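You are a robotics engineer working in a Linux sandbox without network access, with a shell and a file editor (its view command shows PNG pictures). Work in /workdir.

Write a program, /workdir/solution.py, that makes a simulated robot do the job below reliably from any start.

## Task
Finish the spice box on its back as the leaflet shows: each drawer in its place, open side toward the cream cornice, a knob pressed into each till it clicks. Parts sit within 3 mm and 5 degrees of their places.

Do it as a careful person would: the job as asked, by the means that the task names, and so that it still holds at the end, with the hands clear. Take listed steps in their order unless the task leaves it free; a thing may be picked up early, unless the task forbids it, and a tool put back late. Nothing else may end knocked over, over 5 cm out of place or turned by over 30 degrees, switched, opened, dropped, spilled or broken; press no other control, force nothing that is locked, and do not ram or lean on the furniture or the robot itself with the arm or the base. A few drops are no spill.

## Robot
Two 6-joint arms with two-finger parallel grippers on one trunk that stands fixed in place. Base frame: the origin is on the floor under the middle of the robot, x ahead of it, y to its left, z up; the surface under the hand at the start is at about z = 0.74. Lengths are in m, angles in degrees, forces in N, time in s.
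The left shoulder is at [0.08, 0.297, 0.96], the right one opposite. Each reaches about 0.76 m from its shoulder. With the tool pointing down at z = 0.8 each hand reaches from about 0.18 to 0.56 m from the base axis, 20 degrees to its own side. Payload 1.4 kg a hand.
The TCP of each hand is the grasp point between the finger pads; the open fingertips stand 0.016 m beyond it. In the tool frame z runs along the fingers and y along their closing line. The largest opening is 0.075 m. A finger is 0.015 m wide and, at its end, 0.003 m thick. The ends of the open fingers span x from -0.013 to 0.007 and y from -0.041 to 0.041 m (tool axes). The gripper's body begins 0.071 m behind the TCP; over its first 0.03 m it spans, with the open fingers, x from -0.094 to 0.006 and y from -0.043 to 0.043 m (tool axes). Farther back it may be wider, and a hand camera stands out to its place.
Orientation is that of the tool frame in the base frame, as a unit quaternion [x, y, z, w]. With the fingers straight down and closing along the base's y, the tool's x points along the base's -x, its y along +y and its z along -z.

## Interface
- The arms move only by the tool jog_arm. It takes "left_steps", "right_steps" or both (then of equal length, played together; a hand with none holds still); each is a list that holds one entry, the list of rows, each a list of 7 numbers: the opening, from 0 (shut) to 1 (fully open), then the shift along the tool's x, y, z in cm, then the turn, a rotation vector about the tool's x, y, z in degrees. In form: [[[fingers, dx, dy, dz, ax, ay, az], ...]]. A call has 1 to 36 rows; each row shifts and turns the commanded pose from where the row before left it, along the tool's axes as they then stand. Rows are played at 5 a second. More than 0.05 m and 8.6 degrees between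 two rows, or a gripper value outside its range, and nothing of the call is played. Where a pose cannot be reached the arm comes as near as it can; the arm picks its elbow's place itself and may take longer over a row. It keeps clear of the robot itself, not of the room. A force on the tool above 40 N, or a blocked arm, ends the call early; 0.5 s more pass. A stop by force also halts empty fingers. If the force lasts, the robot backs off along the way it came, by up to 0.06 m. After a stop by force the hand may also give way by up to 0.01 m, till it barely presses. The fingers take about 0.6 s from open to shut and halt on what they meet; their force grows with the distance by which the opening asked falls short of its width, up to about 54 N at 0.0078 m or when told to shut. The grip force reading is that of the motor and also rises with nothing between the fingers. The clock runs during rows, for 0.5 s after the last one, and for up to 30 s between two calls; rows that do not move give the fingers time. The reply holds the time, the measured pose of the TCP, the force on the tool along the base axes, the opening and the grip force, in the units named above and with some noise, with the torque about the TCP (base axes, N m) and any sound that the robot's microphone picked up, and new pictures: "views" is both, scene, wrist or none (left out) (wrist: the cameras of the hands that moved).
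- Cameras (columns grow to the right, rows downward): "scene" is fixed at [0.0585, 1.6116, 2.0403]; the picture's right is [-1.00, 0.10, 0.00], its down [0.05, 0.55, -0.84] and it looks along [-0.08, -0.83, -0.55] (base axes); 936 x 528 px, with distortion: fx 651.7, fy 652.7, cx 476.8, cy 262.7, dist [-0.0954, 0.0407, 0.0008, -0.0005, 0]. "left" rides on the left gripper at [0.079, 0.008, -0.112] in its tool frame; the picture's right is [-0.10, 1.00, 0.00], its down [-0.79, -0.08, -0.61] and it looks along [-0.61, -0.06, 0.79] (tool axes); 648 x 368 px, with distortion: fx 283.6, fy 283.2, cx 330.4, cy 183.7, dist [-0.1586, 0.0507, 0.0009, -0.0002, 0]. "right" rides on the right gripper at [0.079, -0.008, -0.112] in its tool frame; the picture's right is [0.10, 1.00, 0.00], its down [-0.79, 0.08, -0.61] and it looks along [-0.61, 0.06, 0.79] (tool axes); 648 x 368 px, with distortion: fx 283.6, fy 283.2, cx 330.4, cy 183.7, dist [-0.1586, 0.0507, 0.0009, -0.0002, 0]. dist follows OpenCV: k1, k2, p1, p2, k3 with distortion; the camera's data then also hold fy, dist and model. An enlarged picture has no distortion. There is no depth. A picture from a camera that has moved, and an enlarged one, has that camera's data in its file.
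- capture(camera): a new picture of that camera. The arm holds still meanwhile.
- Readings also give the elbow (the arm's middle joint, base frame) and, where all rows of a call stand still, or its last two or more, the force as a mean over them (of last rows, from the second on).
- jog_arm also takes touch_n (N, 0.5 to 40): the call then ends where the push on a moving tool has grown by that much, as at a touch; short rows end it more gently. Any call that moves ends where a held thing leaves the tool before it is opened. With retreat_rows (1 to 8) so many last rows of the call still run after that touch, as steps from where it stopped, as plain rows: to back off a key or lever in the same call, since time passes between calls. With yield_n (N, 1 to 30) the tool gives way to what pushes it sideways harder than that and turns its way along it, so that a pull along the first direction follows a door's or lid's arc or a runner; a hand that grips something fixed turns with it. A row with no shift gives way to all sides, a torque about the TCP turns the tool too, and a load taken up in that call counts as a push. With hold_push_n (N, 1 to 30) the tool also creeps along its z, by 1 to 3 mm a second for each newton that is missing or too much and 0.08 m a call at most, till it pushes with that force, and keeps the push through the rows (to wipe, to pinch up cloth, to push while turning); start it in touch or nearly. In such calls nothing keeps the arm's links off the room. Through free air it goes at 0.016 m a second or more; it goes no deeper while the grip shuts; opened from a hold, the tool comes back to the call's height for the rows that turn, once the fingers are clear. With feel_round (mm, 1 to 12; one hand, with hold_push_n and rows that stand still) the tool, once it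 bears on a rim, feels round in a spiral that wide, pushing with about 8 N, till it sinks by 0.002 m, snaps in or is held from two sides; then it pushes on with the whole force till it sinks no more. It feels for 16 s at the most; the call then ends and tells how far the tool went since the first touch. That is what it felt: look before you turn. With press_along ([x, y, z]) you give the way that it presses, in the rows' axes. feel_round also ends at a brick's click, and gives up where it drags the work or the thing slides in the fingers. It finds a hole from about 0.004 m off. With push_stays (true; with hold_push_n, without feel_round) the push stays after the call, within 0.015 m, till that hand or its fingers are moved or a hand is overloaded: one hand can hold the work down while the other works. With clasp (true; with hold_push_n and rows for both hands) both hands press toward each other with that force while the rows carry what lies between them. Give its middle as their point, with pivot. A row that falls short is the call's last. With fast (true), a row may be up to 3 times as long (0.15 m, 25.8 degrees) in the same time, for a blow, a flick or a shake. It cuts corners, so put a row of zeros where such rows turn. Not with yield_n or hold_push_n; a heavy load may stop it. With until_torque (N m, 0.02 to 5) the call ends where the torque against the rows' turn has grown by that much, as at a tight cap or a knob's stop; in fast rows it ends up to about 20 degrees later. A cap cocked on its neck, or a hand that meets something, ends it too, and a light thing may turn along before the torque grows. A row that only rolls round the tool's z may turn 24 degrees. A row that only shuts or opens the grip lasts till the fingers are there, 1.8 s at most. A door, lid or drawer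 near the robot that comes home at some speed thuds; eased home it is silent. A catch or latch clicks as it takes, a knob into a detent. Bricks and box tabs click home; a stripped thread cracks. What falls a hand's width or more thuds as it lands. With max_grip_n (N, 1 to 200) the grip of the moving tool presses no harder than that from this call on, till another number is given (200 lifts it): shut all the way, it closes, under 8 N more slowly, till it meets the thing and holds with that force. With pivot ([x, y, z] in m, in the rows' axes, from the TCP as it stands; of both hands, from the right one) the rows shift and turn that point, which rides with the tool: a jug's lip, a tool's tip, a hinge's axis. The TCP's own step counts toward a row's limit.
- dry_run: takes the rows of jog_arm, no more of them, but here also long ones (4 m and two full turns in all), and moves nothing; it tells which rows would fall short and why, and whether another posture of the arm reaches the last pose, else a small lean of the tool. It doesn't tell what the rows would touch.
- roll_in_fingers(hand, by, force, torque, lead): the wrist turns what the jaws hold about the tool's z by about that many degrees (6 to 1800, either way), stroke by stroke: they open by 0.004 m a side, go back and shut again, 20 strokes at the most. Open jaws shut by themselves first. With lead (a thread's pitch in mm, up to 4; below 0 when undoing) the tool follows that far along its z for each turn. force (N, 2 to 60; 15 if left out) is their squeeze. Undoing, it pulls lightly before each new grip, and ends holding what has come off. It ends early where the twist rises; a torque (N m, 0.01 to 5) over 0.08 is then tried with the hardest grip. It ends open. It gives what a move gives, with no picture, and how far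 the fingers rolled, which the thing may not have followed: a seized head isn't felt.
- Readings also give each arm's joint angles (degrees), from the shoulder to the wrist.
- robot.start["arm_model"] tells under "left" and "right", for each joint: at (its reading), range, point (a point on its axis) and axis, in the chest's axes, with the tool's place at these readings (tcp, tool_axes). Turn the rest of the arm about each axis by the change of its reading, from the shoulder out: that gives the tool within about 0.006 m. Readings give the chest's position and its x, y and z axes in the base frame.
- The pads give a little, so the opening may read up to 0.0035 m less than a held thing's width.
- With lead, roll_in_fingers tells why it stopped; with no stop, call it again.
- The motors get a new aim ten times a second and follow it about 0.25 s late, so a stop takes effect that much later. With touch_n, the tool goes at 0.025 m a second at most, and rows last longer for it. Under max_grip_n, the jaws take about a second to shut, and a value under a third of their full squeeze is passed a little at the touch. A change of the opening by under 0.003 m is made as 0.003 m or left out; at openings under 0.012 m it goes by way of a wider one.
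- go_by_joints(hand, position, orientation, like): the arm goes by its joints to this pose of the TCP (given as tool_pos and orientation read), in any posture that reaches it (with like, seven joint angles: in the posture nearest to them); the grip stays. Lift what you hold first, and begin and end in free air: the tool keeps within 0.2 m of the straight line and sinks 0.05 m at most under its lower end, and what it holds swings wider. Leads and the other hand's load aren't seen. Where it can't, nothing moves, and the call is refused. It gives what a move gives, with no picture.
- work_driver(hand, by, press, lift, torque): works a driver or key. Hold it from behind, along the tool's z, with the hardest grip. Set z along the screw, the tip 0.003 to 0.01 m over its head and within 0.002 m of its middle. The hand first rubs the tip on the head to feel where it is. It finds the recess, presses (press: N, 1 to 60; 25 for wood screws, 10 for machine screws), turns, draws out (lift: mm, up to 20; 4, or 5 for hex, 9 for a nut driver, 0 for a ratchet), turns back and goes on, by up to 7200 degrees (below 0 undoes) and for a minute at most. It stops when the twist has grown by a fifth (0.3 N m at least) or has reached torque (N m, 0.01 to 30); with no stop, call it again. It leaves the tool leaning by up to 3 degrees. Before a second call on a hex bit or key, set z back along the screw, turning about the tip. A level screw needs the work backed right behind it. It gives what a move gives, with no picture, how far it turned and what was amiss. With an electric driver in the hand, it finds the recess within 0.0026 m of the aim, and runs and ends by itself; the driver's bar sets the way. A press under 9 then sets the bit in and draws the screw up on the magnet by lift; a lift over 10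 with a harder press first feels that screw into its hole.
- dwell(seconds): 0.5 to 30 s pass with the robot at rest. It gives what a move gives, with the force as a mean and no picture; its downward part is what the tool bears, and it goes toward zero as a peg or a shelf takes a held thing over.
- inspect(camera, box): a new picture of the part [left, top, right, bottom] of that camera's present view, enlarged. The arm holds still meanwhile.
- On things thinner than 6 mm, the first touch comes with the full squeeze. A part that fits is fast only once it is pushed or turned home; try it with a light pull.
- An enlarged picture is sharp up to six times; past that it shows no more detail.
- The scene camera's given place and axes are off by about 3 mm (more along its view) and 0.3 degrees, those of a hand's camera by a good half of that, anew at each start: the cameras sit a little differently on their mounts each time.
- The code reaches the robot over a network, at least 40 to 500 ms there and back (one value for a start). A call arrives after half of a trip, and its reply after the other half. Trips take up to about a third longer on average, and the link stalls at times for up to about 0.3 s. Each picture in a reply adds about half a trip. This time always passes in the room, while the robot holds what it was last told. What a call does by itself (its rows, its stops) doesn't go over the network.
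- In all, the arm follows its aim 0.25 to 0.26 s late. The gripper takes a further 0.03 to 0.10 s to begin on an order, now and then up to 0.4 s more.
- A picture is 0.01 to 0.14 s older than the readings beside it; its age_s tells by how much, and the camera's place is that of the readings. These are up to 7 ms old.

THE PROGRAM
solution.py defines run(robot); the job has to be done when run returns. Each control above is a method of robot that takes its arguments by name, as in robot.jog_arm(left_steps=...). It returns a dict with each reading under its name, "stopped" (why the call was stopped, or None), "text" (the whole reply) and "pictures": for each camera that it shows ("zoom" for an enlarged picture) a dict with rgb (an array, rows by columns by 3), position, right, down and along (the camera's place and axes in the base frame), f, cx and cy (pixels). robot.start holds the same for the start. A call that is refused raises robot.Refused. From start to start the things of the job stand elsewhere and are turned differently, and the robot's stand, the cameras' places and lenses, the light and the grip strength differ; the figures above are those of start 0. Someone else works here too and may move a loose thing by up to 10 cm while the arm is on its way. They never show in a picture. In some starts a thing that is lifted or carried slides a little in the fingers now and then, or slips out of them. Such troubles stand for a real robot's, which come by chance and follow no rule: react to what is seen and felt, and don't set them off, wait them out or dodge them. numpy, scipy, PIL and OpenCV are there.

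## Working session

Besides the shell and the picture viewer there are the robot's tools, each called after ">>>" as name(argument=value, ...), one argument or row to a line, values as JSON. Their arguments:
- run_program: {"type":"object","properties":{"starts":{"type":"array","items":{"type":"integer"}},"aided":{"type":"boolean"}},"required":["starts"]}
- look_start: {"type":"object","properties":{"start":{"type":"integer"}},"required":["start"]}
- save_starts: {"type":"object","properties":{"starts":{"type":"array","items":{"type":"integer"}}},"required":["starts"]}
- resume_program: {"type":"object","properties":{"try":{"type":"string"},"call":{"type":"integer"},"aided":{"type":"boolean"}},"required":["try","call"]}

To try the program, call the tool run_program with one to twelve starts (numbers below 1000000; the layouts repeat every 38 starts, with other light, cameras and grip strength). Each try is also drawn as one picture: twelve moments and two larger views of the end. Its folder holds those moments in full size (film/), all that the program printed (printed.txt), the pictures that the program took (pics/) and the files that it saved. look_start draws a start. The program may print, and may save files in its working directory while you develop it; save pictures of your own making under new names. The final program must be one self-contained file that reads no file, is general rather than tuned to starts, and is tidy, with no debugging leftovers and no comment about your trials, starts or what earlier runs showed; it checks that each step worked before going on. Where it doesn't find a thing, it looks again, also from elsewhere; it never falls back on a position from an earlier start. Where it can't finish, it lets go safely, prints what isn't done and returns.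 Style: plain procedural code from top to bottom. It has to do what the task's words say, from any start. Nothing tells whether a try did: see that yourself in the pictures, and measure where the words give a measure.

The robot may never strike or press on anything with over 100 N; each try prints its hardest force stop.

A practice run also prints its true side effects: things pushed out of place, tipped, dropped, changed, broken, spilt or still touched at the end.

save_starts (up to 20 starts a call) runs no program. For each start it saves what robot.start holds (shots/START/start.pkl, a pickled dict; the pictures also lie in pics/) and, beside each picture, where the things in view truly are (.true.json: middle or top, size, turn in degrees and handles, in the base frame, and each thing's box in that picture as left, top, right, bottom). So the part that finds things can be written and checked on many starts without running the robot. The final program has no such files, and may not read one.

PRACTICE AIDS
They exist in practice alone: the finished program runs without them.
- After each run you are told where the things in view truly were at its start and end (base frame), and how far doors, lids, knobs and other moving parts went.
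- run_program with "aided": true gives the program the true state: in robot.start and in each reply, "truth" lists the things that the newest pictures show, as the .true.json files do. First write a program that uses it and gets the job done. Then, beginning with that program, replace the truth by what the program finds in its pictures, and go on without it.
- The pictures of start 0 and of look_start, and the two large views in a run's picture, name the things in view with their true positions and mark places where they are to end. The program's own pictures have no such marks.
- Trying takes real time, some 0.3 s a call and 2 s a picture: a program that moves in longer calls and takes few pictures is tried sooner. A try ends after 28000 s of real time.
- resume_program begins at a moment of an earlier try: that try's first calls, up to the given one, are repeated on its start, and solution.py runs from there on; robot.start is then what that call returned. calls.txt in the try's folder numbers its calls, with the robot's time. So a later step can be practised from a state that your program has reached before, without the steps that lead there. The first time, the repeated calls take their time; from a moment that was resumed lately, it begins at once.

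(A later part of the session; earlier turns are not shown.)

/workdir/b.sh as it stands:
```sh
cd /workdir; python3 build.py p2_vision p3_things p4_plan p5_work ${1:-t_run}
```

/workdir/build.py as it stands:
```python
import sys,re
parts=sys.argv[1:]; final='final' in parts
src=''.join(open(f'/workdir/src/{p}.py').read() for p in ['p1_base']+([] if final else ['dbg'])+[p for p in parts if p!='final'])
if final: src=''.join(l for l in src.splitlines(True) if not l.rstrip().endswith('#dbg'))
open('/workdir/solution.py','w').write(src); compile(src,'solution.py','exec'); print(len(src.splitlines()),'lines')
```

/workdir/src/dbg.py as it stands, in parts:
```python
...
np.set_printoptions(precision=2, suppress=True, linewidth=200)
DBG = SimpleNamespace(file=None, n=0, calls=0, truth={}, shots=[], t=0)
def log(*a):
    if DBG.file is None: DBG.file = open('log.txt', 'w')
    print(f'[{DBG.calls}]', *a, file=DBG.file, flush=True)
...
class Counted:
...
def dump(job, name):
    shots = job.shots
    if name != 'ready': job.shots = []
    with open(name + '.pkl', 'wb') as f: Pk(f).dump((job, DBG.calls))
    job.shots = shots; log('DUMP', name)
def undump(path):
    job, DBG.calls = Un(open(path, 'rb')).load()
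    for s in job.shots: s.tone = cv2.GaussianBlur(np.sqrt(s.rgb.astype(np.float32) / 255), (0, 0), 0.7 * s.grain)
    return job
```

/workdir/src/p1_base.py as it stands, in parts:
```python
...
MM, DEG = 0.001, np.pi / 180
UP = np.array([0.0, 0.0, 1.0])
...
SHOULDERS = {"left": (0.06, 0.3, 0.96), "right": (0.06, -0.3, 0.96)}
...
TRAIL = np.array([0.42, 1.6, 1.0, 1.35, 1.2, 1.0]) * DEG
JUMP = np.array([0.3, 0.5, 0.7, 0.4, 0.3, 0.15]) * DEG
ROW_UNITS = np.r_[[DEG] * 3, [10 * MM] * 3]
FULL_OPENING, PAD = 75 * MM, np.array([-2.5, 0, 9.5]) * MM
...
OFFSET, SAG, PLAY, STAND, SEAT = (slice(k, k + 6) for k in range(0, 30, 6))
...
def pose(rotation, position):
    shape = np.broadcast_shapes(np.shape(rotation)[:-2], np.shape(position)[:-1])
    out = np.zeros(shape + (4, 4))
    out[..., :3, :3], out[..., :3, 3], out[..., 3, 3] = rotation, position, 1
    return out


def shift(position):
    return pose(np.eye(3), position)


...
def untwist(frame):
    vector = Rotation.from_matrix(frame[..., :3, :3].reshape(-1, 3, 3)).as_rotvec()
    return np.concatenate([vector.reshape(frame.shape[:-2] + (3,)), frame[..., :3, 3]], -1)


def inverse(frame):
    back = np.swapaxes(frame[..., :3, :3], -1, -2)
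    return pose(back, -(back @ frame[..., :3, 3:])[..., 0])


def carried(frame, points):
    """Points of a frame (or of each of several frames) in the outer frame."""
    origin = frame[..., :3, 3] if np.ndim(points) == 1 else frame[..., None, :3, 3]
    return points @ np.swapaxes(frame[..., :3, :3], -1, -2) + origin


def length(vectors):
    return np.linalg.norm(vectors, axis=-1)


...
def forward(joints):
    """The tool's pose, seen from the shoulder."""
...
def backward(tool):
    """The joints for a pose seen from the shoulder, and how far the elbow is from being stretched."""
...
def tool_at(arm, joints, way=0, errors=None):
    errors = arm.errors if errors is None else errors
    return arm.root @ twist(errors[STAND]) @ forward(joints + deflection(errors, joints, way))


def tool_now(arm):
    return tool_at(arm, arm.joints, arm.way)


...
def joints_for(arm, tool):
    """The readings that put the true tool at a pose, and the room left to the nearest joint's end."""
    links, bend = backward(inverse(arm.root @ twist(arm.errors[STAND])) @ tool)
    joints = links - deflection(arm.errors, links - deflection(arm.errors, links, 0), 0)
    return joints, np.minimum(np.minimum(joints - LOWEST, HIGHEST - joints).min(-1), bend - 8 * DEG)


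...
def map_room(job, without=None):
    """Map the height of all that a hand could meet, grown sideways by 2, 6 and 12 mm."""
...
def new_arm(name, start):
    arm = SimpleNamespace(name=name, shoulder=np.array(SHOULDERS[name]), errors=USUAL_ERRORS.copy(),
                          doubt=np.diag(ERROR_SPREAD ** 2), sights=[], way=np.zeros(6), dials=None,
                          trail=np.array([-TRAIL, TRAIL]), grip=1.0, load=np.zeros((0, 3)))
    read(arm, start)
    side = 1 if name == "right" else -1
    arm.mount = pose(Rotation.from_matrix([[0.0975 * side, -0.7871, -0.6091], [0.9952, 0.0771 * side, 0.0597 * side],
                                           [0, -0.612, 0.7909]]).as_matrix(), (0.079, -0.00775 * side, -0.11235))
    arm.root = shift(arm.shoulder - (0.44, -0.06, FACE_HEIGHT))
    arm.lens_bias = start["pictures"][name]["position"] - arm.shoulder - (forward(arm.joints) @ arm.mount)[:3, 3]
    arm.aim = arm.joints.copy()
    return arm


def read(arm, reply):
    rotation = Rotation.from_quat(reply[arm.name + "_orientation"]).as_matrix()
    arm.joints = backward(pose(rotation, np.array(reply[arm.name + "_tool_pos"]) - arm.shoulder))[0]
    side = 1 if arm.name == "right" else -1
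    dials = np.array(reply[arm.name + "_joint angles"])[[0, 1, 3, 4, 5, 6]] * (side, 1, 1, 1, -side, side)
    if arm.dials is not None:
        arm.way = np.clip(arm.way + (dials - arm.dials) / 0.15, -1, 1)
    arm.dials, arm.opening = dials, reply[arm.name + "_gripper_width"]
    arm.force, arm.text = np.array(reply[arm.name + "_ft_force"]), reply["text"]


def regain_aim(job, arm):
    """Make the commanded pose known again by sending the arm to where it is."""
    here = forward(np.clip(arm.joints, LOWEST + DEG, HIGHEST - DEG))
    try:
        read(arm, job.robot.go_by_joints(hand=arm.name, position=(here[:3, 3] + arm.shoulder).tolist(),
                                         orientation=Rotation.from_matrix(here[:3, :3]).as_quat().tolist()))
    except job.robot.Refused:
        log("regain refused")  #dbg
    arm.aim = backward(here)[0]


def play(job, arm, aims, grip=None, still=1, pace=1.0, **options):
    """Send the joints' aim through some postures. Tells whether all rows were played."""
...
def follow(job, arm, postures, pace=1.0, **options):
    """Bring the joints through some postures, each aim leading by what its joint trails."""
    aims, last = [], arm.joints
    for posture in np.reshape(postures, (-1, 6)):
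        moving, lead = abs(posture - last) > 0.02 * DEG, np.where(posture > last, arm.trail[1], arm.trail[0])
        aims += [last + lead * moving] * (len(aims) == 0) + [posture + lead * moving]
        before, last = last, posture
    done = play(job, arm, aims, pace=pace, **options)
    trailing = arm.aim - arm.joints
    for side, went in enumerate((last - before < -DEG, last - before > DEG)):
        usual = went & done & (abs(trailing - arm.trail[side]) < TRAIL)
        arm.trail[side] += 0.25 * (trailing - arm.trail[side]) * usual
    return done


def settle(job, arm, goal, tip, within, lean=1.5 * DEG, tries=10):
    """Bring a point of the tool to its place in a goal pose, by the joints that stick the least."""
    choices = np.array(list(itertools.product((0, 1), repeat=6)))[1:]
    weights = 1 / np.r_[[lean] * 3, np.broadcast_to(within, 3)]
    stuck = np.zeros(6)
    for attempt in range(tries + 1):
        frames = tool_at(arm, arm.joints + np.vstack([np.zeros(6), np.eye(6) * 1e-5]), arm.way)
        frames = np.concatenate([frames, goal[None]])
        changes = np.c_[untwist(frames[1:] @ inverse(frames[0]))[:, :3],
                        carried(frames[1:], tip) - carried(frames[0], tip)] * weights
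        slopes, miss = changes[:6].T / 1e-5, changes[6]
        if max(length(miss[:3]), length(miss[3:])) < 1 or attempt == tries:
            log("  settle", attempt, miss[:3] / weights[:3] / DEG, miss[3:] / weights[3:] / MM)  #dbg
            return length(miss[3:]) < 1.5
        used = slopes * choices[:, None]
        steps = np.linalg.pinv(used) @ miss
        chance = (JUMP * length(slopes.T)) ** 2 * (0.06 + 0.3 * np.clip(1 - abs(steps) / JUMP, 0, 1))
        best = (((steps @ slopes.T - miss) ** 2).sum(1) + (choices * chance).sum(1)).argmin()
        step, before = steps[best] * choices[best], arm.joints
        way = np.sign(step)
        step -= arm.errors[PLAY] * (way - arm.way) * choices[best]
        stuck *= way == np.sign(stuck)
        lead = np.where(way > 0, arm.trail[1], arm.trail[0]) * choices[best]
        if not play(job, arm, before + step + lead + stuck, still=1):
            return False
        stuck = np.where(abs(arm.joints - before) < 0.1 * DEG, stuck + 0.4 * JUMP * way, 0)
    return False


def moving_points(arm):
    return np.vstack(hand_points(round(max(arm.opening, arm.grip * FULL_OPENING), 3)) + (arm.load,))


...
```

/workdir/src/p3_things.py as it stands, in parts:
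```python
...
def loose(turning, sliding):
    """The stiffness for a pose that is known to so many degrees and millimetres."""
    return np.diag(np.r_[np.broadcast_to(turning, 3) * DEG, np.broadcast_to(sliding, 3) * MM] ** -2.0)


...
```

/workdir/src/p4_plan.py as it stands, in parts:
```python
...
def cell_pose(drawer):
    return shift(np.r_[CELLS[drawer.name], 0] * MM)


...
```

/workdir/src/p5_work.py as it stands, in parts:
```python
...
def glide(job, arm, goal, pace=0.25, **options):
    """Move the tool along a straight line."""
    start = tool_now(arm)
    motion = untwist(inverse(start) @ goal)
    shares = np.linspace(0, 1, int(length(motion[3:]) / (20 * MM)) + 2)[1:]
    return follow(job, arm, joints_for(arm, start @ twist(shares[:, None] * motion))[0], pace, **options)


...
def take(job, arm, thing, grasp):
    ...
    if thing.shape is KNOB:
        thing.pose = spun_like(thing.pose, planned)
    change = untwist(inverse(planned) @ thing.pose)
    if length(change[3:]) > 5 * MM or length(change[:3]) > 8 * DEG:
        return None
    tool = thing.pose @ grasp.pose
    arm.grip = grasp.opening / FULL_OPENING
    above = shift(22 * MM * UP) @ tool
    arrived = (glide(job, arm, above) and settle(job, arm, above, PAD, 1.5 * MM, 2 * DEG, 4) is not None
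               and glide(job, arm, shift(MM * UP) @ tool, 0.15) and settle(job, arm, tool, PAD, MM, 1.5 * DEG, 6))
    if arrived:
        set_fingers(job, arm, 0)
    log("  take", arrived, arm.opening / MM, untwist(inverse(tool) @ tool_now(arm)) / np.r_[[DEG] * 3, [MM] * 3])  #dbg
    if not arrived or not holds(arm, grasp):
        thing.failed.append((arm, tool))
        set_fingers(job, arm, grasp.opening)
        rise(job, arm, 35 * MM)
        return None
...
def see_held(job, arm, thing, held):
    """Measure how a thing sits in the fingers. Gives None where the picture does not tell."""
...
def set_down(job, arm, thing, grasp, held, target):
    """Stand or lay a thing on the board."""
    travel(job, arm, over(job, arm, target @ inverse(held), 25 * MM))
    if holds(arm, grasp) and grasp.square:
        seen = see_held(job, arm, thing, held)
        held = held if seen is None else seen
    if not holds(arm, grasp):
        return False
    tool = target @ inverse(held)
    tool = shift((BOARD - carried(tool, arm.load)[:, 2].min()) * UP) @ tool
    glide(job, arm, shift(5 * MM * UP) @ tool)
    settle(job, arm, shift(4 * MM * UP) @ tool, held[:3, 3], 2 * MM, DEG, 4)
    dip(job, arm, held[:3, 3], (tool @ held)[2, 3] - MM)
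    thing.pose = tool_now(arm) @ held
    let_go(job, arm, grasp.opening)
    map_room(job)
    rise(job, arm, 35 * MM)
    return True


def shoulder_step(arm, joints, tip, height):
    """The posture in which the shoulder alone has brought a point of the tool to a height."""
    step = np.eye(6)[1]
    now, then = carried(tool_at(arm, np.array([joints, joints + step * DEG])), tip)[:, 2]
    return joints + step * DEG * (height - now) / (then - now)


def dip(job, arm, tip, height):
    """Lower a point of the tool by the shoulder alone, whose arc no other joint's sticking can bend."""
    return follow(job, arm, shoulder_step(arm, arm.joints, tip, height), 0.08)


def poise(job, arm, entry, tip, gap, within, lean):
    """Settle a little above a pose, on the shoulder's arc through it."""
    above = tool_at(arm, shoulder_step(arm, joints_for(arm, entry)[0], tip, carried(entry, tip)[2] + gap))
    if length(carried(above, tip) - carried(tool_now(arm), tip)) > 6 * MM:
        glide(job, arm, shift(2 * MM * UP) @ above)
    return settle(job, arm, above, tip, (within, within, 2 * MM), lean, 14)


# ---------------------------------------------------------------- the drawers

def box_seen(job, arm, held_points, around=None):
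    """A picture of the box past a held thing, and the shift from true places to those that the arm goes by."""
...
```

```bash
cd /workdir; python3 - <<'E'
p='src/p1_base.py'; s=open(p).read()
a=s.index("def read(arm, reply):"); b=s.index("def regain_aim")
s=s[:a]+'''def read(arm, reply):
    """Take the joints from the tool's reading and the dials together, and follow the play in their gears."""
    rotation = Rotation.from_quat(reply[arm.name + "_orientation"]).as_matrix()
    told = pose(rotation, np.array(reply[arm.name + "_tool_pos"]) - arm.shoulder)
    side = 1 if arm.name == "right" else -1
    dials = np.array(reply[arm.name + "_joint angles"])[[0, 1, 3, 4, 5, 6]] - (0, 0, 0, 0, 90, 0)
    dials = dials * (side, 1, 1, 1, -side, side) * DEG
    misses = untwist(inverse(told) @ forward(dials + np.vstack([np.zeros(6), np.eye(6) * 1e-5]))) * (1, 1, 1, 15, 15, 15)
    slopes = (misses[1:] - misses[0]) / 1e-5
    joints = dials - np.linalg.solve(slopes @ slopes.T + np.eye(6), slopes @ misses[0])
    if arm.joints is not None:
        arm.way = np.clip(arm.way + (joints - arm.joints) / (0.15 * DEG), -1, 1)
    arm.joints, arm.opening = joints, reply[arm.name + "_gripper_width"]
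    arm.force, arm.text = np.array(reply[arm.name + "_ft_force"]), reply["text"]


'''+s[b:]
s=s.replace("way=np.zeros(6), dials=None,","way=np.zeros(6), joints=None,")
a=s.index("def settle("); b=s.index("def moving_points")
s=s[:a]+'''def settle(job, arm, goal, tip, within, lean, gap=0.0, tries=12):
    """Bring a point of the tool to its place in a goal pose, or a gap above it on the shoulder's arc through it.

    A joint that has far to go is made to jump; the others creep under a pull too light to break them loose.
    """
    weights = 1 / np.r_[[lean] * 3, within, within, 0.6 * gap or within]
    pull, stuck = np.zeros(6), np.zeros(6)
    for attempt in range(tries + 1):
        frames = tool_at(arm, arm.joints + np.vstack([np.zeros(6), np.eye(6) * 1e-5]), arm.way)
        frames = np.concatenate([frames, goal[None]])
        changes = np.c_[untwist(frames[1:] @ inverse(frames[0]))[:, :3],
                        carried(frames[1:], tip) - carried(frames[0], tip)]
        if gap:
            changes[:, :5] -= np.outer(changes[:, 5] / changes[1, 5], changes[1, :5])
            changes[6, 5] += gap
        slopes, miss = (changes[:6] * weights).T / 1e-5, changes[6] * weights
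        off = max(length(miss[:3]), length(miss[3:5]), abs(miss[5]))
        if off < 1 or attempt == tries:
            log("  settle", attempt, changes[6] / np.r_[[DEG] * 3, [MM] * 3])  #dbg
            return off < 2
        step = np.linalg.solve(slopes.T @ slopes + np.diag(0.02 / EASE ** 2), slopes.T @ miss)
        way = np.sign(step)
        step -= arm.errors[PLAY] * (way - arm.way) * (abs(step) > 0.03 * DEG)
        lead, jumping, before = np.where(way > 0, arm.trail[1], arm.trail[0]), abs(step) > 0.65 * JUMP, arm.joints
        pull = np.clip((step + FLEX * pull) / (FLEX + CREEP), -0.55 * TRAIL, 0.55 * TRAIL) * ~jumping.any()
        stuck *= jumping & (way == np.sign(stuck))
        if not play(job, arm, before + pull + (step + lead + stuck) * jumping, still=1 if jumping.any() else 24):
            return False
        if DBG.verbose: log("     ", changes[6] / np.r_[[DEG] * 3, [MM] * 3], step / DEG, jumping * 1, (arm.joints - before) / DEG)  #dbg
        stuck = np.where(abs(arm.joints - before) < 0.4 * JUMP, stuck + 0.6 * JUMP * way, 0)
    return False


'''+s[b:]
s=s.replace("JUMP = np.array([0.3, 0.5, 0.7, 0.4, 0.3, 0.15]) * DEG","""JUMP = np.array([0.35, 0.55, 0.6, 0.5, 0.45, 0.35]) * DEG
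# Under a light pull a joint gives by these shares of it: at once, and over five seconds.
FLEX, CREEP = np.array([0.4, 0.05, 0.12, 0.12, 0.04, 0.08]), np.array([0.35, 0.04, 0.1, 0.04, 0.01, 0.02])
EASE = 0.55 * TRAIL * (FLEX + CREEP)""")
s=s.replace("    trailing = arm.aim - arm.joints\n","    trailing = arm.aim - arm.joints\n    if done: DBG.trails.append((arm.name, arm.joints, last - before, trailing, pace, len(arm.load)))  #dbg\n")
open(p,'w').write(s)
p='src/dbg.py'; s=open(p).read()
s=s.replace("shots=[], t=0)","shots=[], t=0, trails=[], verbose=False)")
s=s.replace("    job.shots = shots; log","    pickle.dump(DBG.trails, open('trails.pkl', 'wb'))\n    job.shots = shots; log")
open(p,'w').write(s)
p='src/p5_work.py'; s=open(p).read()
a=s.index("def poise("); b=s.index("# ---------------------------------------------------------------- the drawers")
s=s[:a]+'''def poise(job, arm, entry, tip, gap, within, lean):
    """Settle a little above a pose, on the shoulder's arc through it."""
    above = tool_at(arm, shoulder_step(arm, joints_for(arm, entry)[0], tip, carried(entry, tip)[2] + gap))
    if length(carried(above, tip) - carried(tool_now(arm), tip)) > 7 * MM:
        glide(job, arm, shift(2 * MM * UP) @ above)
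    return settle(job, arm, entry, tip, within, lean, gap)


'''+s[b:]
s=s.replace('''    return follow(job, arm, shoulder_step(arm, arm.joints, tip, height), 0.08)''','''    aim = arm.aim.copy()
    aim[1] = shoulder_step(arm, arm.joints, tip, height)[1] + arm.trail[1, 1]
    return play(job, arm, aim, pace=0.08)''')
s=s.replace("settle(job, arm, above, PAD, 1.5 * MM, 2 * DEG, 4)","settle(job, arm, above, PAD, 2 * MM, 2 * DEG, tries=4)").replace("PAD, MM, 1.5 * DEG, 6)","PAD, MM, 1.5 * DEG, tries=6)").replace("2 * MM, DEG, 4)","2 * MM, DEG, tries=4)")
open(p,'w').write(s)
E
cat > src/t_feel.py <<'E'


def run(robot):
    robot = Counted(robot)
    job = undump('/workdir/runs/009_start1/ready.pkl')
    DBG.calls = 78; DBG.verbose = True
    job.robot = robot
    arm = job.arms[1]
    read(arm, robot.start)
    regain_aim(job, arm)
    arm.grip = 0
    drawer = job.drawers[0]; drawer.pose = None; map_room(job)
    mouth = shift(70 * MM * UP) @ cell_pose(drawer)
    held = inverse(tool_now(arm)) @ shift(np.array([24.3, 84.7, 84.8]) * MM)
    for off in ((0, 0), (1, 0), (-1, 0), (0, 1), (0, -1), (2, 0), (-2, 0), (0, 2), (0, -2), (0, 0)):
        drift = box_seen(job, arm, carried(held, drawer.shape.solids[0]))
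        held = see_held(job, arm, drawer, held)
        foot = carried(held, -70 * MM * UP)
        poise(job, arm, shift(np.r_[off, 0] * MM) @ drift @ mouth @ inverse(held), foot, 6 * MM, 0.5 * MM, 1.0 * DEG)
        def where(tag): 
            f = inverse(drift @ mouth) @ tool_now(arm) @ held
            log(tag, untwist(f)[:3] / DEG, carried(f, -70 * MM * UP) / MM + (0, 0, 70), arm.force, DBG.t)
        where(f'poised {off}')
        dip(job, arm, foot, -11 * MM)
        where('dipped')
        glide(job, arm, shift(14 * MM * UP) @ drift @ mouth @ inverse(held))
E
bash b.sh t_feel; cd dev; python3 - <<'E'
from show import *
for st in range(4):
    s=pickle.load(open(f'../shots/{st}/start.pkl','rb'))
    for n in SHOULDERS:
        a=new_arm(n,s); R=Rotation.from_quat(s[n+'_orientation']).as_matrix(); T=pose(R,np.array(s[n+'_tool_pos'])-a.shoulder)
        print(n,(a.joints-backward(T)[0])/DEG,untwist(inverse(T)@forward(a.joints))/np.r_[[DEG]*3,[MM]*3])
E
```

```text
1630 lines
left [-0.01  0.08 -0.08  0.08  0.02 -0.04] [-0.03  0.08 -0.03 -0.02 -0.01 -0.04]
right [-0.01  0.02 -0.02  0.02  0.01 -0.02] [-0.02  0.02 -0.02  0.01 -0.01  0.01]
left [-0.02  0.08 -0.1   0.1   0.04  0.01] [-0.08  0.05  0.03 -0.02  0.   -0.02]
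right [ 0.01 -0.04  0.04 -0.04 -0.03  0.05] [ 0.01 -0.04  0.05  0.02 -0.01  0.  ]
left [ 0.   -0.08  0.09 -0.09 -0.   -0.03] [ 0.04 -0.06 -0.03  0.02  0.01  0.02]
right [-0.02 -0.03  0.03 -0.03  0.04 -0.05] [-0.02 -0.05 -0.03  0.01 -0.02  0.02]
left [-0.03  0.05 -0.04  0.04  0.04 -0.01] [-0.02  0.07  0.01 -0.01  0.01 -0.01]
right [-0.03 -0.01  0.02 -0.02  0.06 -0.05] [-0.06  0.02 -0.02 -0.   -0.03 -0.01]
```

>>> resume_program(
  try="009_start1",
  call=78,
)

```text
start 1: the program ran to its end; ended at 582 s after 123 calls; force stops 0; side effects: spice blue is still touched; picture: runs/017_start1/film.png
truly, at the start (base frame, m): blue spice drawer middle [0.531, -0.234, 0.784], turned 167.0 degrees; teal spice drawer middle [0.362, 0.311, 0.784], turned 46.0 degrees; green spice drawer middle [0.314, -0.371, 0.784], turned 21.0 degrees; yellow spice drawer middle [0.259, 0.282, 0.784], turned -35.0 degrees; purple spice drawer middle [0.489, -0.326, 0.784], turned -114.0 degrees; orange spice drawer middle [0.453, 0.161, 0.784], turned 91.0 degrees; cream spice drawer middle [0.469, 0.349, 0.784], turned -62.0 degrees; wooden peg knob middle [0.349, 0.138, 0.758], turned 32.0 degrees; wooden peg knob middle [0.363, -0.226, 0.758], turned 53.0 degrees; wooden peg knob middle [0.222, -0.117, 0.758], turned 152.0 degrees; wooden peg knob middle [0.58, 0.081, 0.749], turned -117.0 degrees; wooden peg knob middle [0.237, -0.061, 0.758], turned -151.0 degrees; wooden peg knob middle [0.26, -0.257, 0.758], turned -178.0 degrees; wooden peg knob middle [0.426, -0.393, 0.758], turned 82.0 degrees; spice box middle [0.428, -0.028, 0.791], turned -90.0 degrees; spice box work board middle [0.385, -0.028, 0.75], turned -90.0 degrees
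truly, at the end (base frame, m): blue spice drawer middle [0.442, 0.052, 0.869], turned -90.0 degrees; teal spice drawer middle [0.362, 0.311, 0.784], turned 46.0 degrees; green spice drawer middle [0.314, -0.371, 0.784], turned 21.0 degrees; yellow spice drawer middle [0.259, 0.282, 0.784], turned -35.0 degrees; purple spice drawer middle [0.489, -0.326, 0.784], turned -114.0 degrees; cream spice drawer middle [0.469, 0.349, 0.784], turned -62.0 degrees; wooden peg knob middle [0.349, 0.138, 0.758], turned 32.0 degrees; wooden peg knob middle [0.363, -0.226, 0.758], turned 53.0 degrees; wooden peg knob middle [0.222, -0.117, 0.758], turned 152.0 degrees; wooden peg knob middle [0.58, 0.081, 0.749], turned -117.0 degrees; wooden peg knob middle [0.237, -0.061, 0.758], turned -151.0 degrees; wooden peg knob middle [0.26, -0.257, 0.758], turned -178.0 degrees; wooden peg knob middle [0.426, -0.393, 0.758], turned 82.0 degrees; spice box middle [0.428, -0.028, 0.791], turned -90.0 degrees; spice box work board middle [0.385, -0.028, 0.75], turned -90.0 degrees; spice box leaflet middle [0.75, -0.058, 0.873], turned -70.0 degrees
```

```bash
cd /workdir; grep -v "anchor\|see blue" runs/017_start1/log.txt
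```

```text
[83]       [ 0.3  -0.66 -0.31  5.48 -0.57  6.31] [-0.41 -0.25 -0.57 -0.34 -0.01 -0.23] [1 0 1 1 0 1] [-0.24  0.36 -0.67 -0.46 -0.05 -0.28]
[84]       [-0.1  -0.07 -0.16  0.24 -1.71  5.57] [-0.16 -0.41 -0.18  0.47 -0.01  0.  ] [0 1 0 1 0 0] [-0.01 -0.19  0.26  0.57 -0.08 -0.21]
[85]       [ 0.22 -0.31 -0.3   2.03  0.29  5.57] [-0.11 -0.29 -0.41 -0.24  0.    0.02] [0 0 1 0 0 0] [ 0.01  0.17 -0.3   0.09  0.02  0.05]
[86]       [ 0.19 -0.31 -0.29  1.73 -0.03  5.6 ] [-0.13 -0.34 -0.33 -0.02 -0.    0.02] [0 0 0 0 0 0] [-0.03 -0.11  0.11 -0.06 -0.    0.09]
[87]       [ 0.2  -0.33 -0.24  1.74  0.25  5.21] [-0.1  -0.29 -0.34 -0.19 -0.    0.01] [0 0 0 0 0 0] [-0.04  0.06 -0.23  0.03  0.   -0.01]
[88]       [ 0.15 -0.26 -0.21  0.96  0.06  4.55] [-0.06 -0.29 -0.25  0.02 -0.    0.01] [0 0 0 0 0 0] [-0.06 -0.05 -0.03 -0.02  0.01  0.02]
[89]       [ 0.13 -0.26 -0.15  0.51  0.32  4.  ] [-0.01 -0.25 -0.21  0.02 -0.    0.01] [0 0 0 0 0 0] [ 0.01 -0.09  0.05 -0.05  0.01  0.01]
[90]       [ 0.13 -0.26 -0.15  0.57  0.33  3.59] [-0.01 -0.21 -0.21  0.01 -0.    0.01] [0 0 0 0 0 0] [ 0.03  0.   -0.11 -0.02 -0.05  0.02]
[90]   settle 8 [ 0.12 -0.2  -0.14  0.18  0.14  3.1 ]
[90] poised (0, 0) [ 0.08 -0.05  0.14] [0.36 0.34 2.9 ] [-0.7 -1.  -1.5] 230.3
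[91] dipped [-0.14  0.36  0.17] [-0.19  0.3  -2.03] [-5.  -2.9  1. ] 233.5
[96]       [ 0.19 -0.17  0.1   0.15  0.75  2.54] [ 0.28 -0.13 -0.2  -0.02  0.   -0.01] [1 0 0 0 0 0] [ 0.37  0.14 -0.28  0.15 -0.05  0.03]
[97]       [ 0.2  -0.12 -0.02  0.59 -0.33  2.62] [-0.34 -0.17 -0.13  0.11  0.   -0.01] [1 0 0 0 0 0] [-0.31  0.21 -0.3   0.15 -0.07 -0.  ]
[97]   settle 2 [ 0.2  -0.05  0.02 -0.21 -0.36  2.91]
[97] poised (1, 0) [ 0.01 -0.22 -0.02] [1.79 0.87 3.09] [-0.8 -1.4 -0.9] 240.5
[98] dipped [-0.54  0.47 -0.04] [-1.54 -1.85 -1.5 ] [-3.3 -2.7  3.8] 243.2
[102]       [ 1.26 -1.52  0.26  3.37  3.36 -5.7 ] [ 0.07  0.45  0.1  -1.07 -0.   -0.28] [0 1 0 1 0 1] [-0.07 -0.17  0.72 -1.97 -0.06 -0.43]
[103]       [ 0.42 -0.31  0.05 -2.7  -1.01 -4.95] [ 0.16  0.2   0.46  0.35  0.   -0.  ] [0 0 1 1 0 0] [-0.03 -0.23  1.13  0.42 -0.07  0.02]
[104]       [ 0.91 -0.86  0.07  1.36  2.47 -0.96] [ 0.21  0.15 -0.13 -0.6   0.01 -0.02] [0 0 0 1 0 0] [ 0.    0.04 -0.1  -0.58  0.03  0.03]
[105]       [ 0.63 -0.54  0.07 -0.56  0.83 -1.32] [ 0.2   0.09  0.12 -0.1   0.01 -0.01] [0 0 0 0 0 0] [ 0.1   0.13 -0.05 -0.2   0.06 -0.06]
[106]       [ 0.48 -0.4   0.03 -1.36 -0.03 -0.63] [ 0.09 -0.01  0.17  0.24  0.01 -0.  ] [0 0 0 0 0 0] [ 0.02 -0.11  0.28 -0.03 -0.05 -0.02]
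[107]       [ 0.55 -0.43 -0.   -0.81  0.36 -0.25] [ 0.08 -0.01  0.08  0.01  0.01  0.  ] [0 0 0 0 0 0] [ 0.03  0.22 -0.39  0.4   0.05 -0.04]
[107]   settle 6 [ 0.58 -0.5  -0.08 -0.4   0.14 -0.02]
[107] poised (-1, 0) [-0.17 -0.02  0.09] [0.49 0.82 6.02] [-2.9 -2.2 -1.5] 266.8
[108] dipped [-0.89  0.87  0.11] [-3.11 -1.46 -2.06] [-1.9 -1.9  0.9] 269.8
[112]       [ 0.88 -1.55 -0.51  5.06  1.66  0.51] [-0.19  0.1  -0.28 -0.89 -0.02 -0.02] [0 0 0 1 0 0] [ 0.05 -0.12  0.33 -1.05 -0.02  0.08]
[113]       [ 0.44 -0.99 -0.49  2.1  -0.68  0.32] [-0.25 -0.   -0.09 -0.2  -0.02  0.  ] [1 0 0 0 0 0] [-0.28  0.01  0.02 -0.01 -0.1  -0.03]
[114]       [ 0.48 -0.95 -0.26  0.52  1.08  0.47] [ 0.35 -0.01 -0.1  -0.19 -0.01  0.01] [1 0 0 0 0 0] [ 0.45 -0.21  0.33 -0.13  0.03 -0.01]
[115]       [ 0.48 -0.98 -0.43  1.92  0.18  0.32] [-0.4   0.01 -0.12 -0.26 -0.01  0.  ] [1 0 0 0 0 0] [-0.3   0.2  -0.35  0.26 -0.04  0.  ]
[116]       [ 0.5  -0.96 -0.41  1.58  0.15  0.61] [-0.09 -0.01 -0.06 -0.33 -0.01  0.01] [0 0 0 1 0 0] [ 0.13 -0.17  0.29 -0.71  0.03  0.08]
[117]       [ 0.22 -0.64 -0.4  -0.08 -1.34  0.01] [-0.23 -0.05  0.11  0.24 -0.01  0.01] [1 0 0 0 0 0] [-0.29  0.24 -0.45  0.17  0.01 -0.06]
[118]       [ 0.15 -0.57 -0.25 -1.82 -0.76  0.05] [ 0.35 -0.1   0.22  0.3  -0.01  0.02] [1 0 0 0 0 0] [ 0.36 -0.08  0.13 -0.08 -0.01  0.02]
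[119]       [ 0.16 -0.57 -0.31 -1.31 -1.11 -0.1 ] [-0.   -0.08  0.2   0.31 -0.01  0.02] [0 0 0 0 0 0] [-0.11 -0.12  0.2  -0.01  0.   -0.06]
[120]       [ 0.2  -0.62 -0.33 -0.93 -0.77 -0.27] [ 0.   -0.04  0.14  0.24 -0.01  0.02] [0 0 0 0 0 0] [ 0.03 -0.12  0.23 -0.09 -0.01  0.05]
[121]       [ 0.24 -0.66 -0.31 -0.53 -0.44 -0.2 ] [ 0.   -0.03  0.1   0.2  -0.01  0.02] [0 0 0 0 0 0] [-0.02 -0.1   0.18 -0.04 -0.05 -0.02]
[121]   settle 10 [ 0.29 -0.67 -0.31 -0.33 -0.08 -0.21]
[121] poised (0, 1) [0.13 0.13 0.31] [1.44 2.08 6.21] [ 2.6  1.4 -0.5] 298.9
[122] dipped [-0.87  1.48  0.26] [-1.95 -0.6  -7.51] [-1.7 -1.7  0.7] 302.1
[126]       [ 1.06 -0.73  0.44 -1.12  1.24 -2.6 ] [ 0.29  0.16  0.26 -0.26  0.02 -0.25] [1 0 0 0 0 1] [ 0.38 -0.04  0.18  0.04  0.03 -0.16]
[127]       [ 1.11 -0.79  0.12  1.06 -0.22 -2.19] [-0.38  0.16  0.16 -0.35  0.01 -0.14] [1 0 0 1 0 0] [-0.31  0.46 -0.89  0.15  0.02  0.09]
[128]       [ 0.96 -0.63  0.15 -0.61 -1.48 -2.58] [-0.08  0.08  0.36  0.08  0.01 -0.19] [0 0 0 0 0 0] [-0.01 -0.19  0.6  -0.2  -0.06 -0.08]
[129]       [ 1.07 -0.7   0.15  0.2  -0.52 -1.4 ] [-0.06  0.07  0.16 -0.11  0.01 -0.14] [0 0 0 0 0 0] [-0.04  0.18 -0.23  0.1   0.06 -0.02]
[130]       [ 1.02 -0.7   0.17 -0.19 -0.57 -0.86] [-0.04  0.01  0.2  -0.    0.01 -0.13] [0 0 0 0 0 0] [ 0.01  0.31 -0.59  0.3   0.04  0.  ]
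[131]       [ 1.   -0.7   0.17 -0.58 -1.01 -0.8 ] [-0.06 -0.01  0.25  0.09  0.01 -0.13] [0 0 0 0 0 0] [-0.04 -0.32  0.68 -0.33  0.01 -0.02]
[132]       [ 1.05 -0.78  0.18  0.14 -0.18 -0.39] [-0.03 -0.    0.1  -0.06  0.01 -0.12] [0 0 0 0 0 0] [-0.02 -0.08  0.23 -0.09 -0.   -0.02]
[133]       [ 1.06 -0.79  0.2   0.21  0.19  0.  ] [ 0.   -0.02  0.06 -0.09  0.01 -0.1 ] [0 0 0 0 0 0] [ 0.02 -0.18  0.5  -0.21 -0.   -0.  ]
[134]       [ 1.08 -0.81  0.2   0.68  0.57  0.71] [ 0.   -0.04 -0.02 -0.16  0.01 -0.1 ] [0 0 0 0 0 0] [-0.02  0.12 -0.26  0.12  0.06 -0.05]
[135]       [ 1.03 -0.8   0.18  0.49  0.22  0.62] [-0.02 -0.06  0.01 -0.16  0.01 -0.07] [0 0 0 0 0 0] [ 0.01 -0.05 -0.04  0.    0.01 -0.03]
[136]       [ 1.02 -0.79  0.17  0.41  0.15  0.1 ] [-0.02 -0.02  0.11 -0.16  0.01 -0.05] [0 0 0 0 0 0] [ 0.02 -0.13  0.48 -0.13 -0.01  0.02]
[137]       [ 1.09 -0.88  0.17  1.21  0.8   1.04] [-0.01 -0.04 -0.13 -0.23  0.01 -0.07] [0 0 0 0 0 0] [ 0.01 -0.06  0.04 -0.06  0.06 -0.02]
[137]   settle 12 [ 1.04 -0.87  0.16  1.17  0.57  0.64]
[137] poised (0, -1) [-0.67  0.41 -0.15] [-0.19 -0.7   5.36] [2.4 1.8 0.9] 365.8
[138] dipped [-1.16  0.93 -0.16] [-0.91 -1.68 -1.57] [-2.1 -1.8  3.4] 369.0
[142]       [ 0.79 -1.38 -0.5   5.58  1.88  0.87] [-0.21  0.14 -0.4  -0.94 -0.02 -0.01] [0 0 1 1 0 0] [ 0.07  0.26 -0.5  -1.1   0.02  0.09]
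[143]       [ 0.11 -0.56 -0.5   0.57 -2.25  0.07] [-0.3  -0.08  0.16  0.26 -0.02  0.01] [1 0 0 0 0 0] [-0.53 -0.05  0.2  -0.12 -0.03 -0.03]
[144]       [ 0.09 -0.51 -0.04 -2.39  0.97  0.38] [ 0.54 -0.1   0.11  0.28 -0.01  0.02] [1 0 0 0 0 0] [ 0.48 -0.22  0.41 -0.2  -0.02 -0.06]
[145]       [ 0.1  -0.48 -0.24 -1.1  -0.07  0.53] [ 0.07 -0.07  0.07  0.25 -0.01  0.02] [0 0 0 0 0 0] [-0.08 -0.19  1.18 -0.11  0.07  0.01]
[146]       [ 0.31 -0.84 -0.24  1.77  1.94  4.63] [ 0.12 -0.2  -0.42 -0.27 -0.01  0.01] [0 0 1 0 0 0] [-0.03  0.44 -0.78  0.37 -0.06  0.1 ]
[147]       [ 0.28 -0.75 -0.2   0.71  1.29  4.78] [ 0.17 -0.28 -0.28 -0.22 -0.01  0.01] [0 0 0 0 0 0] [ 0.1  -0.28  0.31 -0.21  0.06 -0.04]
[148]       [ 0.26 -0.77 -0.22  1.02  1.34  3.77] [ 0.06 -0.18 -0.31 -0.2  -0.01  0.01] [0 0 0 0 0 0] [ 0.03 -0.14  0.16 -0.13 -0.04  0.02]
[149]       [ 0.27 -0.75 -0.23  1.12  1.35  3.28] [ 0.04 -0.15 -0.29 -0.18 -0.01  0.01] [0 0 0 0 0 0] [ 0.01  0.09 -0.26  0.08  0.    0.01]
[150]       [ 0.24 -0.71 -0.24  0.81  0.95  2.96] [ 0.03 -0.16 -0.2  -0.15 -0.01  0.01] [0 0 0 0 0 0] [ 0.05 -0.08  0.03 -0.08 -0.1   0.03]
[151]       [ 0.26 -0.65 -0.26  0.83  0.72  2.5 ] [ 0.01 -0.12 -0.17 -0.11 -0.01  0.01] [0 0 0 0 0 0] [ 0.01 -0.06 -0.02  0.02 -0.02  0.06]
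[152]       [ 0.28 -0.65 -0.24  0.86  0.72  1.93] [ 0.01 -0.09 -0.14 -0.14 -0.01  0.01] [0 0 0 0 0 0] [-0.03  0.15 -0.42  0.12  0.02 -0.  ]
[152]   settle 11 [ 0.19 -0.57 -0.25  0.03 -0.    1.03]
[152] poised (2, 0) [0.15 0.14 0.26] [2.87 0.8  4.98] [-1.  -1.2 -1.3] 417.5
[153] dipped [-0.3   0.56  0.24] [ 1.89 -0.28 -1.17] [-2.7 -1.5  4.3] 420.9
[157]       [ 1.19 -1.17  0.21  0.37  4.04 -1.32] [ 0.32  0.19 -0.06 -0.66  0.01 -0.02] [1 0 0 1 0 0] [ 0.55 -0.08  0.2  -0.71  0.01  0.04]
[158]       [ 0.91 -0.82 -0.31  1.87 -1.29 -1.52] [-0.54  0.13  0.13 -0.18  0.   -0.02] [1 0 0 0 0 0] [-0.46  0.08 -0.11 -0.1   0.02 -0.05]
[159]       [ 0.82 -0.72 -0.17  0.3  -0.75 -1.46] [-0.09  0.09  0.2  -0.06  0.01 -0.01] [0 0 0 0 0 0] [-0.    0.11  0.01  0.01 -0.   -0.02]
[160]       [ 0.82 -0.72 -0.18  0.32 -0.71 -0.6 ] [-0.08  0.    0.15 -0.04  0.01 -0.01] [0 0 0 0 0 0] [ 0.01  0.01  0.09 -0.02 -0.   -0.  ]
[161]       [ 0.83 -0.73 -0.18  0.43 -0.6  -0.19] [-0.09 -0.01  0.1  -0.05  0.01 -0.01] [0 0 0 0 0 0] [-0.07 -0.03  0.16 -0.03  0.02  0.  ]
[162]       [ 0.85 -0.77 -0.12  0.36 -0.01  0.28] [-0.03 -0.06  0.04 -0.08  0.01 -0.01] [0 0 0 0 0 0] [-0.02 -0.23  0.44 -0.22 -0.01 -0.01]
[163]       [ 0.84 -0.76 -0.1   0.48  0.41  0.54] [-0.   -0.03  0.   -0.13  0.01 -0.01] [0 0 0 0 0 0] [ 0.01  0.34 -0.72  0.33  0.06  0.  ]
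[164]       [ 0.75 -0.7  -0.11 -0.39 -0.5  -0.09] [-0.02 -0.09  0.18  0.04  0.01 -0.01] [0 0 0 0 0 0] [-0.   -0.31  0.6  -0.28  0.05 -0.04]
[165]       [ 0.78 -0.78 -0.13  0.46  0.05  0.13] [-0.03 -0.02  0.04 -0.11  0.   -0.01] [0 0 0 0 0 0] [-0.    0.17 -0.37  0.17 -0.    0.01]
[166]       [ 0.76 -0.75 -0.12  0.05 -0.28 -0.05] [-0.03 -0.02  0.14 -0.11  0.   -0.01] [0 0 0 0 0 0] [ 0.   -0.03  0.01 -0.03 -0.    0.  ]
[167]       [ 0.75 -0.74 -0.12  0.   -0.32 -0.23] [-0.03 -0.02  0.16 -0.03  0.   -0.01] [0 0 0 0 0 0] [ 0.   -0.14  0.26 -0.13  0.    0.  ]
[168]       [ 0.76 -0.76 -0.12  0.26 -0.12 -0.26] [-0.03 -0.    0.08 -0.09  0.   -0.01] [0 0 0 0 0 0] [-0.   -0.07  0.22 -0.1  -0.   -0.01]
[168]   settle 12 [ 0.77 -0.76 -0.13  0.47  0.06  0.12]
[168] poised (-2, 0) [-0.36  0.25  0.13] [-1.41  0.89  5.88] [2.6 1.3 0.8] 484.5
[169] dipped [-0.94  0.93  0.13] [-3.23 -0.89 -1.1 ] [-3.1 -2.9  3.3] 487.5
[173]       [ 1.23 -1.42 -0.24  4.23  5.18 -0.81] [ 0.44  0.23 -0.34 -1.17  0.01  0.  ] [1 0 0 1 0 0] [ 0.43  0.05  0.   -0.52 -0.01  0.06]
[174]       [ 1.02 -1.14 -0.36  3.49  3.02 -0.61] [ 0.01  0.16 -0.22 -0.74  0.    0.01] [0 0 0 1 0 0] [-0.07  0.07 -0.15 -0.11  0.01  0.03]
[175]       [ 0.9  -1.01 -0.35  2.64  2.31 -0.84] [ 0.01  0.14 -0.14 -0.59  0.    0.01] [0 0 0 1 0 0] [-0.06 -0.19  0.36 -1.34 -0.05  0.08]
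[176]       [ 0.24 -0.14 -0.33 -2.08 -1.32 -1.81] [0.02 0.01 0.28 0.41 0.01 0.13] [0 0 0 1 0 0] [-0.03  0.01  0.    0.99 -0.04 -0.04]
[177]       [ 0.75 -0.74 -0.32  1.31  1.56 -1.09] [ 0.19  0.14 -0.1  -0.5   0.01  0.02] [0 0 0 1 0 0] [-0.01  0.21 -0.39 -0.01  0.06 -0.07]
[178]       [ 0.63 -0.63 -0.35  0.51  0.74 -1.12] [ 0.02  0.08  0.1  -0.33  0.01  0.03] [0 0 0 1 0 0] [-0.01  0.06 -0.14 -0.   -0.01  0.06]
[178]   settle 6 [ 0.6  -0.59 -0.34  0.13  0.45 -1.32]
[178] poised (0, 2) [-0.09 -0.04  0.35] [1.15 2.7  7.32] [-4.3 -3.2 -2.7] 498.2
[179] dipped [-0.23  0.03  0.32] [ 3.65  4.24 -1.89] [-4.4 -3.8  3.7] 501.2
[184]       [ 0.36  0.14  0.1   0.26 -0.86  2.41] [-0.1  -0.16 -0.14  0.25  0.02 -0.01] [0 0 0 0 0 0] [ 0.02  0.12 -0.25  0.13  0.09 -0.06]
[185]       [ 0.3   0.14  0.02  0.08 -1.24  2.35] [-0.14 -0.18 -0.05  0.25  0.01 -0.01] [0 0 0 0 0 0] [ 0.    0.07 -0.25  0.17  0.01  0.08]
[186]       [ 0.29  0.14  0.05 -0.17 -1.49  1.75] [-0.14 -0.17  0.01  0.2   0.01 -0.01] [0 0 0 0 0 0] [ 0.02 -0.23  0.39 -0.19 -0.   -0.07]
[187]       [ 0.32  0.12  0.03  0.29 -1.11  1.48] [-0.16 -0.11 -0.02  0.19  0.01 -0.01] [0 0 0 0 0 0] [-0.   -0.03  0.01  0.03  0.    0.  ]
[188]       [ 0.33  0.1   0.03  0.38 -1.04  1.28] [-0.16 -0.09 -0.02  0.16  0.01 -0.01] [0 0 0 0 0 0] [-0.   -0.05  0.04  0.02  0.01  0.04]
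[189]       [ 0.34  0.07  0.04  0.57 -0.93  1.06] [-0.16 -0.07 -0.02  0.11  0.01 -0.01] [0 0 0 0 0 0] [-0.03 -0.06  0.07  0.    0.01 -0.01]
[190]       [ 0.36  0.04  0.03  0.78 -0.79  0.87] [-0.14 -0.05 -0.03  0.01  0.01 -0.01] [0 0 0 0 0 0] [-0.06  0.09 -0.27  0.14  0.04 -0.12]
[191]       [ 0.32  0.08 -0.01  0.14 -0.76  0.53] [-0.08 -0.06  0.02  0.06  0.01 -0.  ] [0 0 0 0 0 0] [-0.03 -0.18  0.31 -0.14  0.01  0.02]
[191]   settle 8 [ 0.34  0.05  0.02  0.4  -0.29  0.24]
[191] poised (0, -2) [ 0.06 -0.55 -0.01] [ 0.65 -0.78  5.76] [ 3.8  2.3 -0.2] 552.3
[192] dipped [-0.51  0.08  0.02] [-0.49 -2.06 -1.64] [-2.8 -0.8  2.9] 555.5
[196]       [ 1.08 -1.47 -0.15  4.71  3.22 -4.  ] [-0.34  0.38 -0.12 -1.13 -0.01 -0.24] [1 1 0 1 0 1] [-0.3  -0.21  0.42 -1.47 -0.01 -0.44]
[197]       [ 0.41 -0.53 -0.38 -0.06 -0.37 -4.74] [-0.03  0.28  0.29 -0.14 -0.    0.02] [0 0 0 0 0 0] [ 0.04  0.11 -0.13  0.07 -0.    0.01]
[198]       [ 0.4  -0.53 -0.37 -0.15 -0.44 -4.36] [-0.03  0.24  0.3  -0.14 -0.    0.02] [0 0 0 0 0 0] [-0.    0.    0.13 -0.08 -0.   -0.01]
[199]       [ 0.4  -0.53 -0.37 -0.06 -0.37 -3.86] [-0.03  0.21  0.24 -0.11 -0.    0.02] [0 0 0 0 0 0] [ 0.    0.07 -0.02  0.01  0.01  0.04]
[199]   settle 4 [ 0.4  -0.53 -0.36 -0.04 -0.38 -3.41]
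[199] poised (0, 0) [ 0.25 -0.28  0.38] [1.68 1.83 9.42] [-2.2 -1.4 -0.4] 576.7
[200] dipped [-0.96  1.33  0.36] [ -1.88  -1.01 -10.04] [-2.7 -1.1  0.3] 579.3
```

```bash
cd /workdir; cat > src/t_step.py <<'E'


def run(robot):
    robot = Counted(robot)
    job = undump('/workdir/runs/009_start1/ready.pkl')
    DBG.calls = 78
    job.robot = robot
    arm = job.arms[1]
    read(arm, robot.start)
    regain_aim(job, arm)
    arm.grip = 0
    def show(r):
        R = Rotation.from_quat(r['right_orientation']).as_matrix()
        log(r['right_joint angles'], r['right_tool_pos'], r['right_orientation'], r['right_elbow'], backward(pose(R, np.array(r['right_tool_pos']) - arm.shoulder))[0] / DEG, r['right_ft_force'])
    for k in range(8):
        show(robot.dwell(seconds=0.5))
    log('zero rows')
    for k in range(8):
        r = robot.jog_arm(right_steps=[[[0] * 7] * 24]); show(r)
    log('aim = joints')
    for k in range(8):
        read(arm, r)
        play(job, arm, arm.joints, still=24)
        r = robot.dwell(seconds=0.5); show(r)
    print(r['text'])
E
bash b.sh t_step
```

```text
1629 lines
```

>>> resume_program(
  try="009_start1",
  call=78,
)

```text
start 1: the program ran to its end; ended at 307 s after 33 calls; force stops 0; side effects: spice blue is still touched; picture: runs/018_start1/film.png
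truly, at the start (base frame, m): blue spice drawer middle [0.531, -0.234, 0.784], turned 167.0 degrees; teal spice drawer middle [0.362, 0.311, 0.784], turned 46.0 degrees; green spice drawer middle [0.314, -0.371, 0.784], turned 21.0 degrees; yellow spice drawer middle [0.259, 0.282, 0.784], turned -35.0 degrees; purple spice drawer middle [0.489, -0.326, 0.784], turned -114.0 degrees; orange spice drawer middle [0.453, 0.161, 0.784], turned 91.0 degrees; cream spice drawer middle [0.469, 0.349, 0.784], turned -62.0 degrees; wooden peg knob middle [0.349, 0.138, 0.758], turned 32.0 degrees; wooden peg knob middle [0.363, -0.226, 0.758], turned 53.0 degrees; wooden peg knob middle [0.222, -0.117, 0.758], turned 152.0 degrees; wooden peg knob middle [0.58, 0.081, 0.749], turned -117.0 degrees; wooden peg knob middle [0.237, -0.061, 0.758], turned -151.0 degrees; wooden peg knob middle [0.26, -0.257, 0.758], turned -178.0 degrees; wooden peg knob middle [0.426, -0.393, 0.758], turned 82.0 degrees; spice box middle [0.428, -0.028, 0.791], turned -90.0 degrees; spice box work board middle [0.385, -0.028, 0.75], turned -90.0 degrees
truly, at the end (base frame, m): blue spice drawer middle [0.441, 0.056, 0.877], turned -90.0 degrees; teal spice drawer middle [0.362, 0.311, 0.784], turned 46.0 degrees; green spice drawer middle [0.314, -0.371, 0.784], turned 21.0 degrees; yellow spice drawer middle [0.259, 0.282, 0.784], turned -35.0 degrees; purple spice drawer middle [0.489, -0.326, 0.784], turned -114.0 degrees; cream spice drawer middle [0.469, 0.349, 0.784], turned -62.0 degrees; wooden peg knob middle [0.349, 0.138, 0.758], turned 32.0 degrees; wooden peg knob middle [0.363, -0.226, 0.758], turned 53.0 degrees; wooden peg knob middle [0.222, -0.117, 0.758], turned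 152.0 degrees; wooden peg knob middle [0.58, 0.081, 0.749], turned -117.0 degrees; wooden peg knob middle [0.237, -0.061, 0.758], turned -151.0 degrees; wooden peg knob middle [0.26, -0.257, 0.758], turned -178.0 degrees; wooden peg knob middle [0.426, -0.393, 0.758], turned 82.0 degrees; spice box middle [0.428, -0.028, 0.791], turned -90.0 degrees; spice box work board middle [0.385, -0.028, 0.75], turned -90.0 degrees; spice box leaflet middle [0.75, -0.058, 0.873], turned -70.0 degrees
time: 307.0
left_tool_pos: [0.2747, 0.5152, 1.0512]
left_orientation: [-0.374, 0.911, 0.067, 0.162]
left_ft_force: [0.4, -0.1, 0.2]
left_mean force: [-0.13, 0.12, -0.09]
left_moment: [-0.01, -0.02, -0.08]
left_gripper_width: 0.075
left_gripper_force: 0.1
left_joint angles: [-45.0, -0.1, 0.0, 88.3, 71.7, 90.0, -0.3]
left_elbow: [0.074, 0.3139, 1.2242]
right_tool_pos: [0.4436, 0.0452, 0.9125]
right_orientation: [0.692, -0.69, -0.17, -0.128]
right_ft_force: [-2.5, -2.3, -2.0]
right_mean force: [-2.83, -1.78, -1.27]
right_moment: [-0.01, 0.0, -0.01]
right_gripper_width: 0.0451
right_gripper_force: 58.8
right_joint angles: [38.8, 57.2, 0.0, 35.0, 74.7, 69.0, -49.0]
right_elbow: [0.248, -0.1491, 1.1032]
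chest position: [0.0002, 0.0001, 0.96]
chest axes: [[1.0, 0.0, 0.0], [0.0, 1.0, 0.0], [0.0, 0.0, 1.0]]
```

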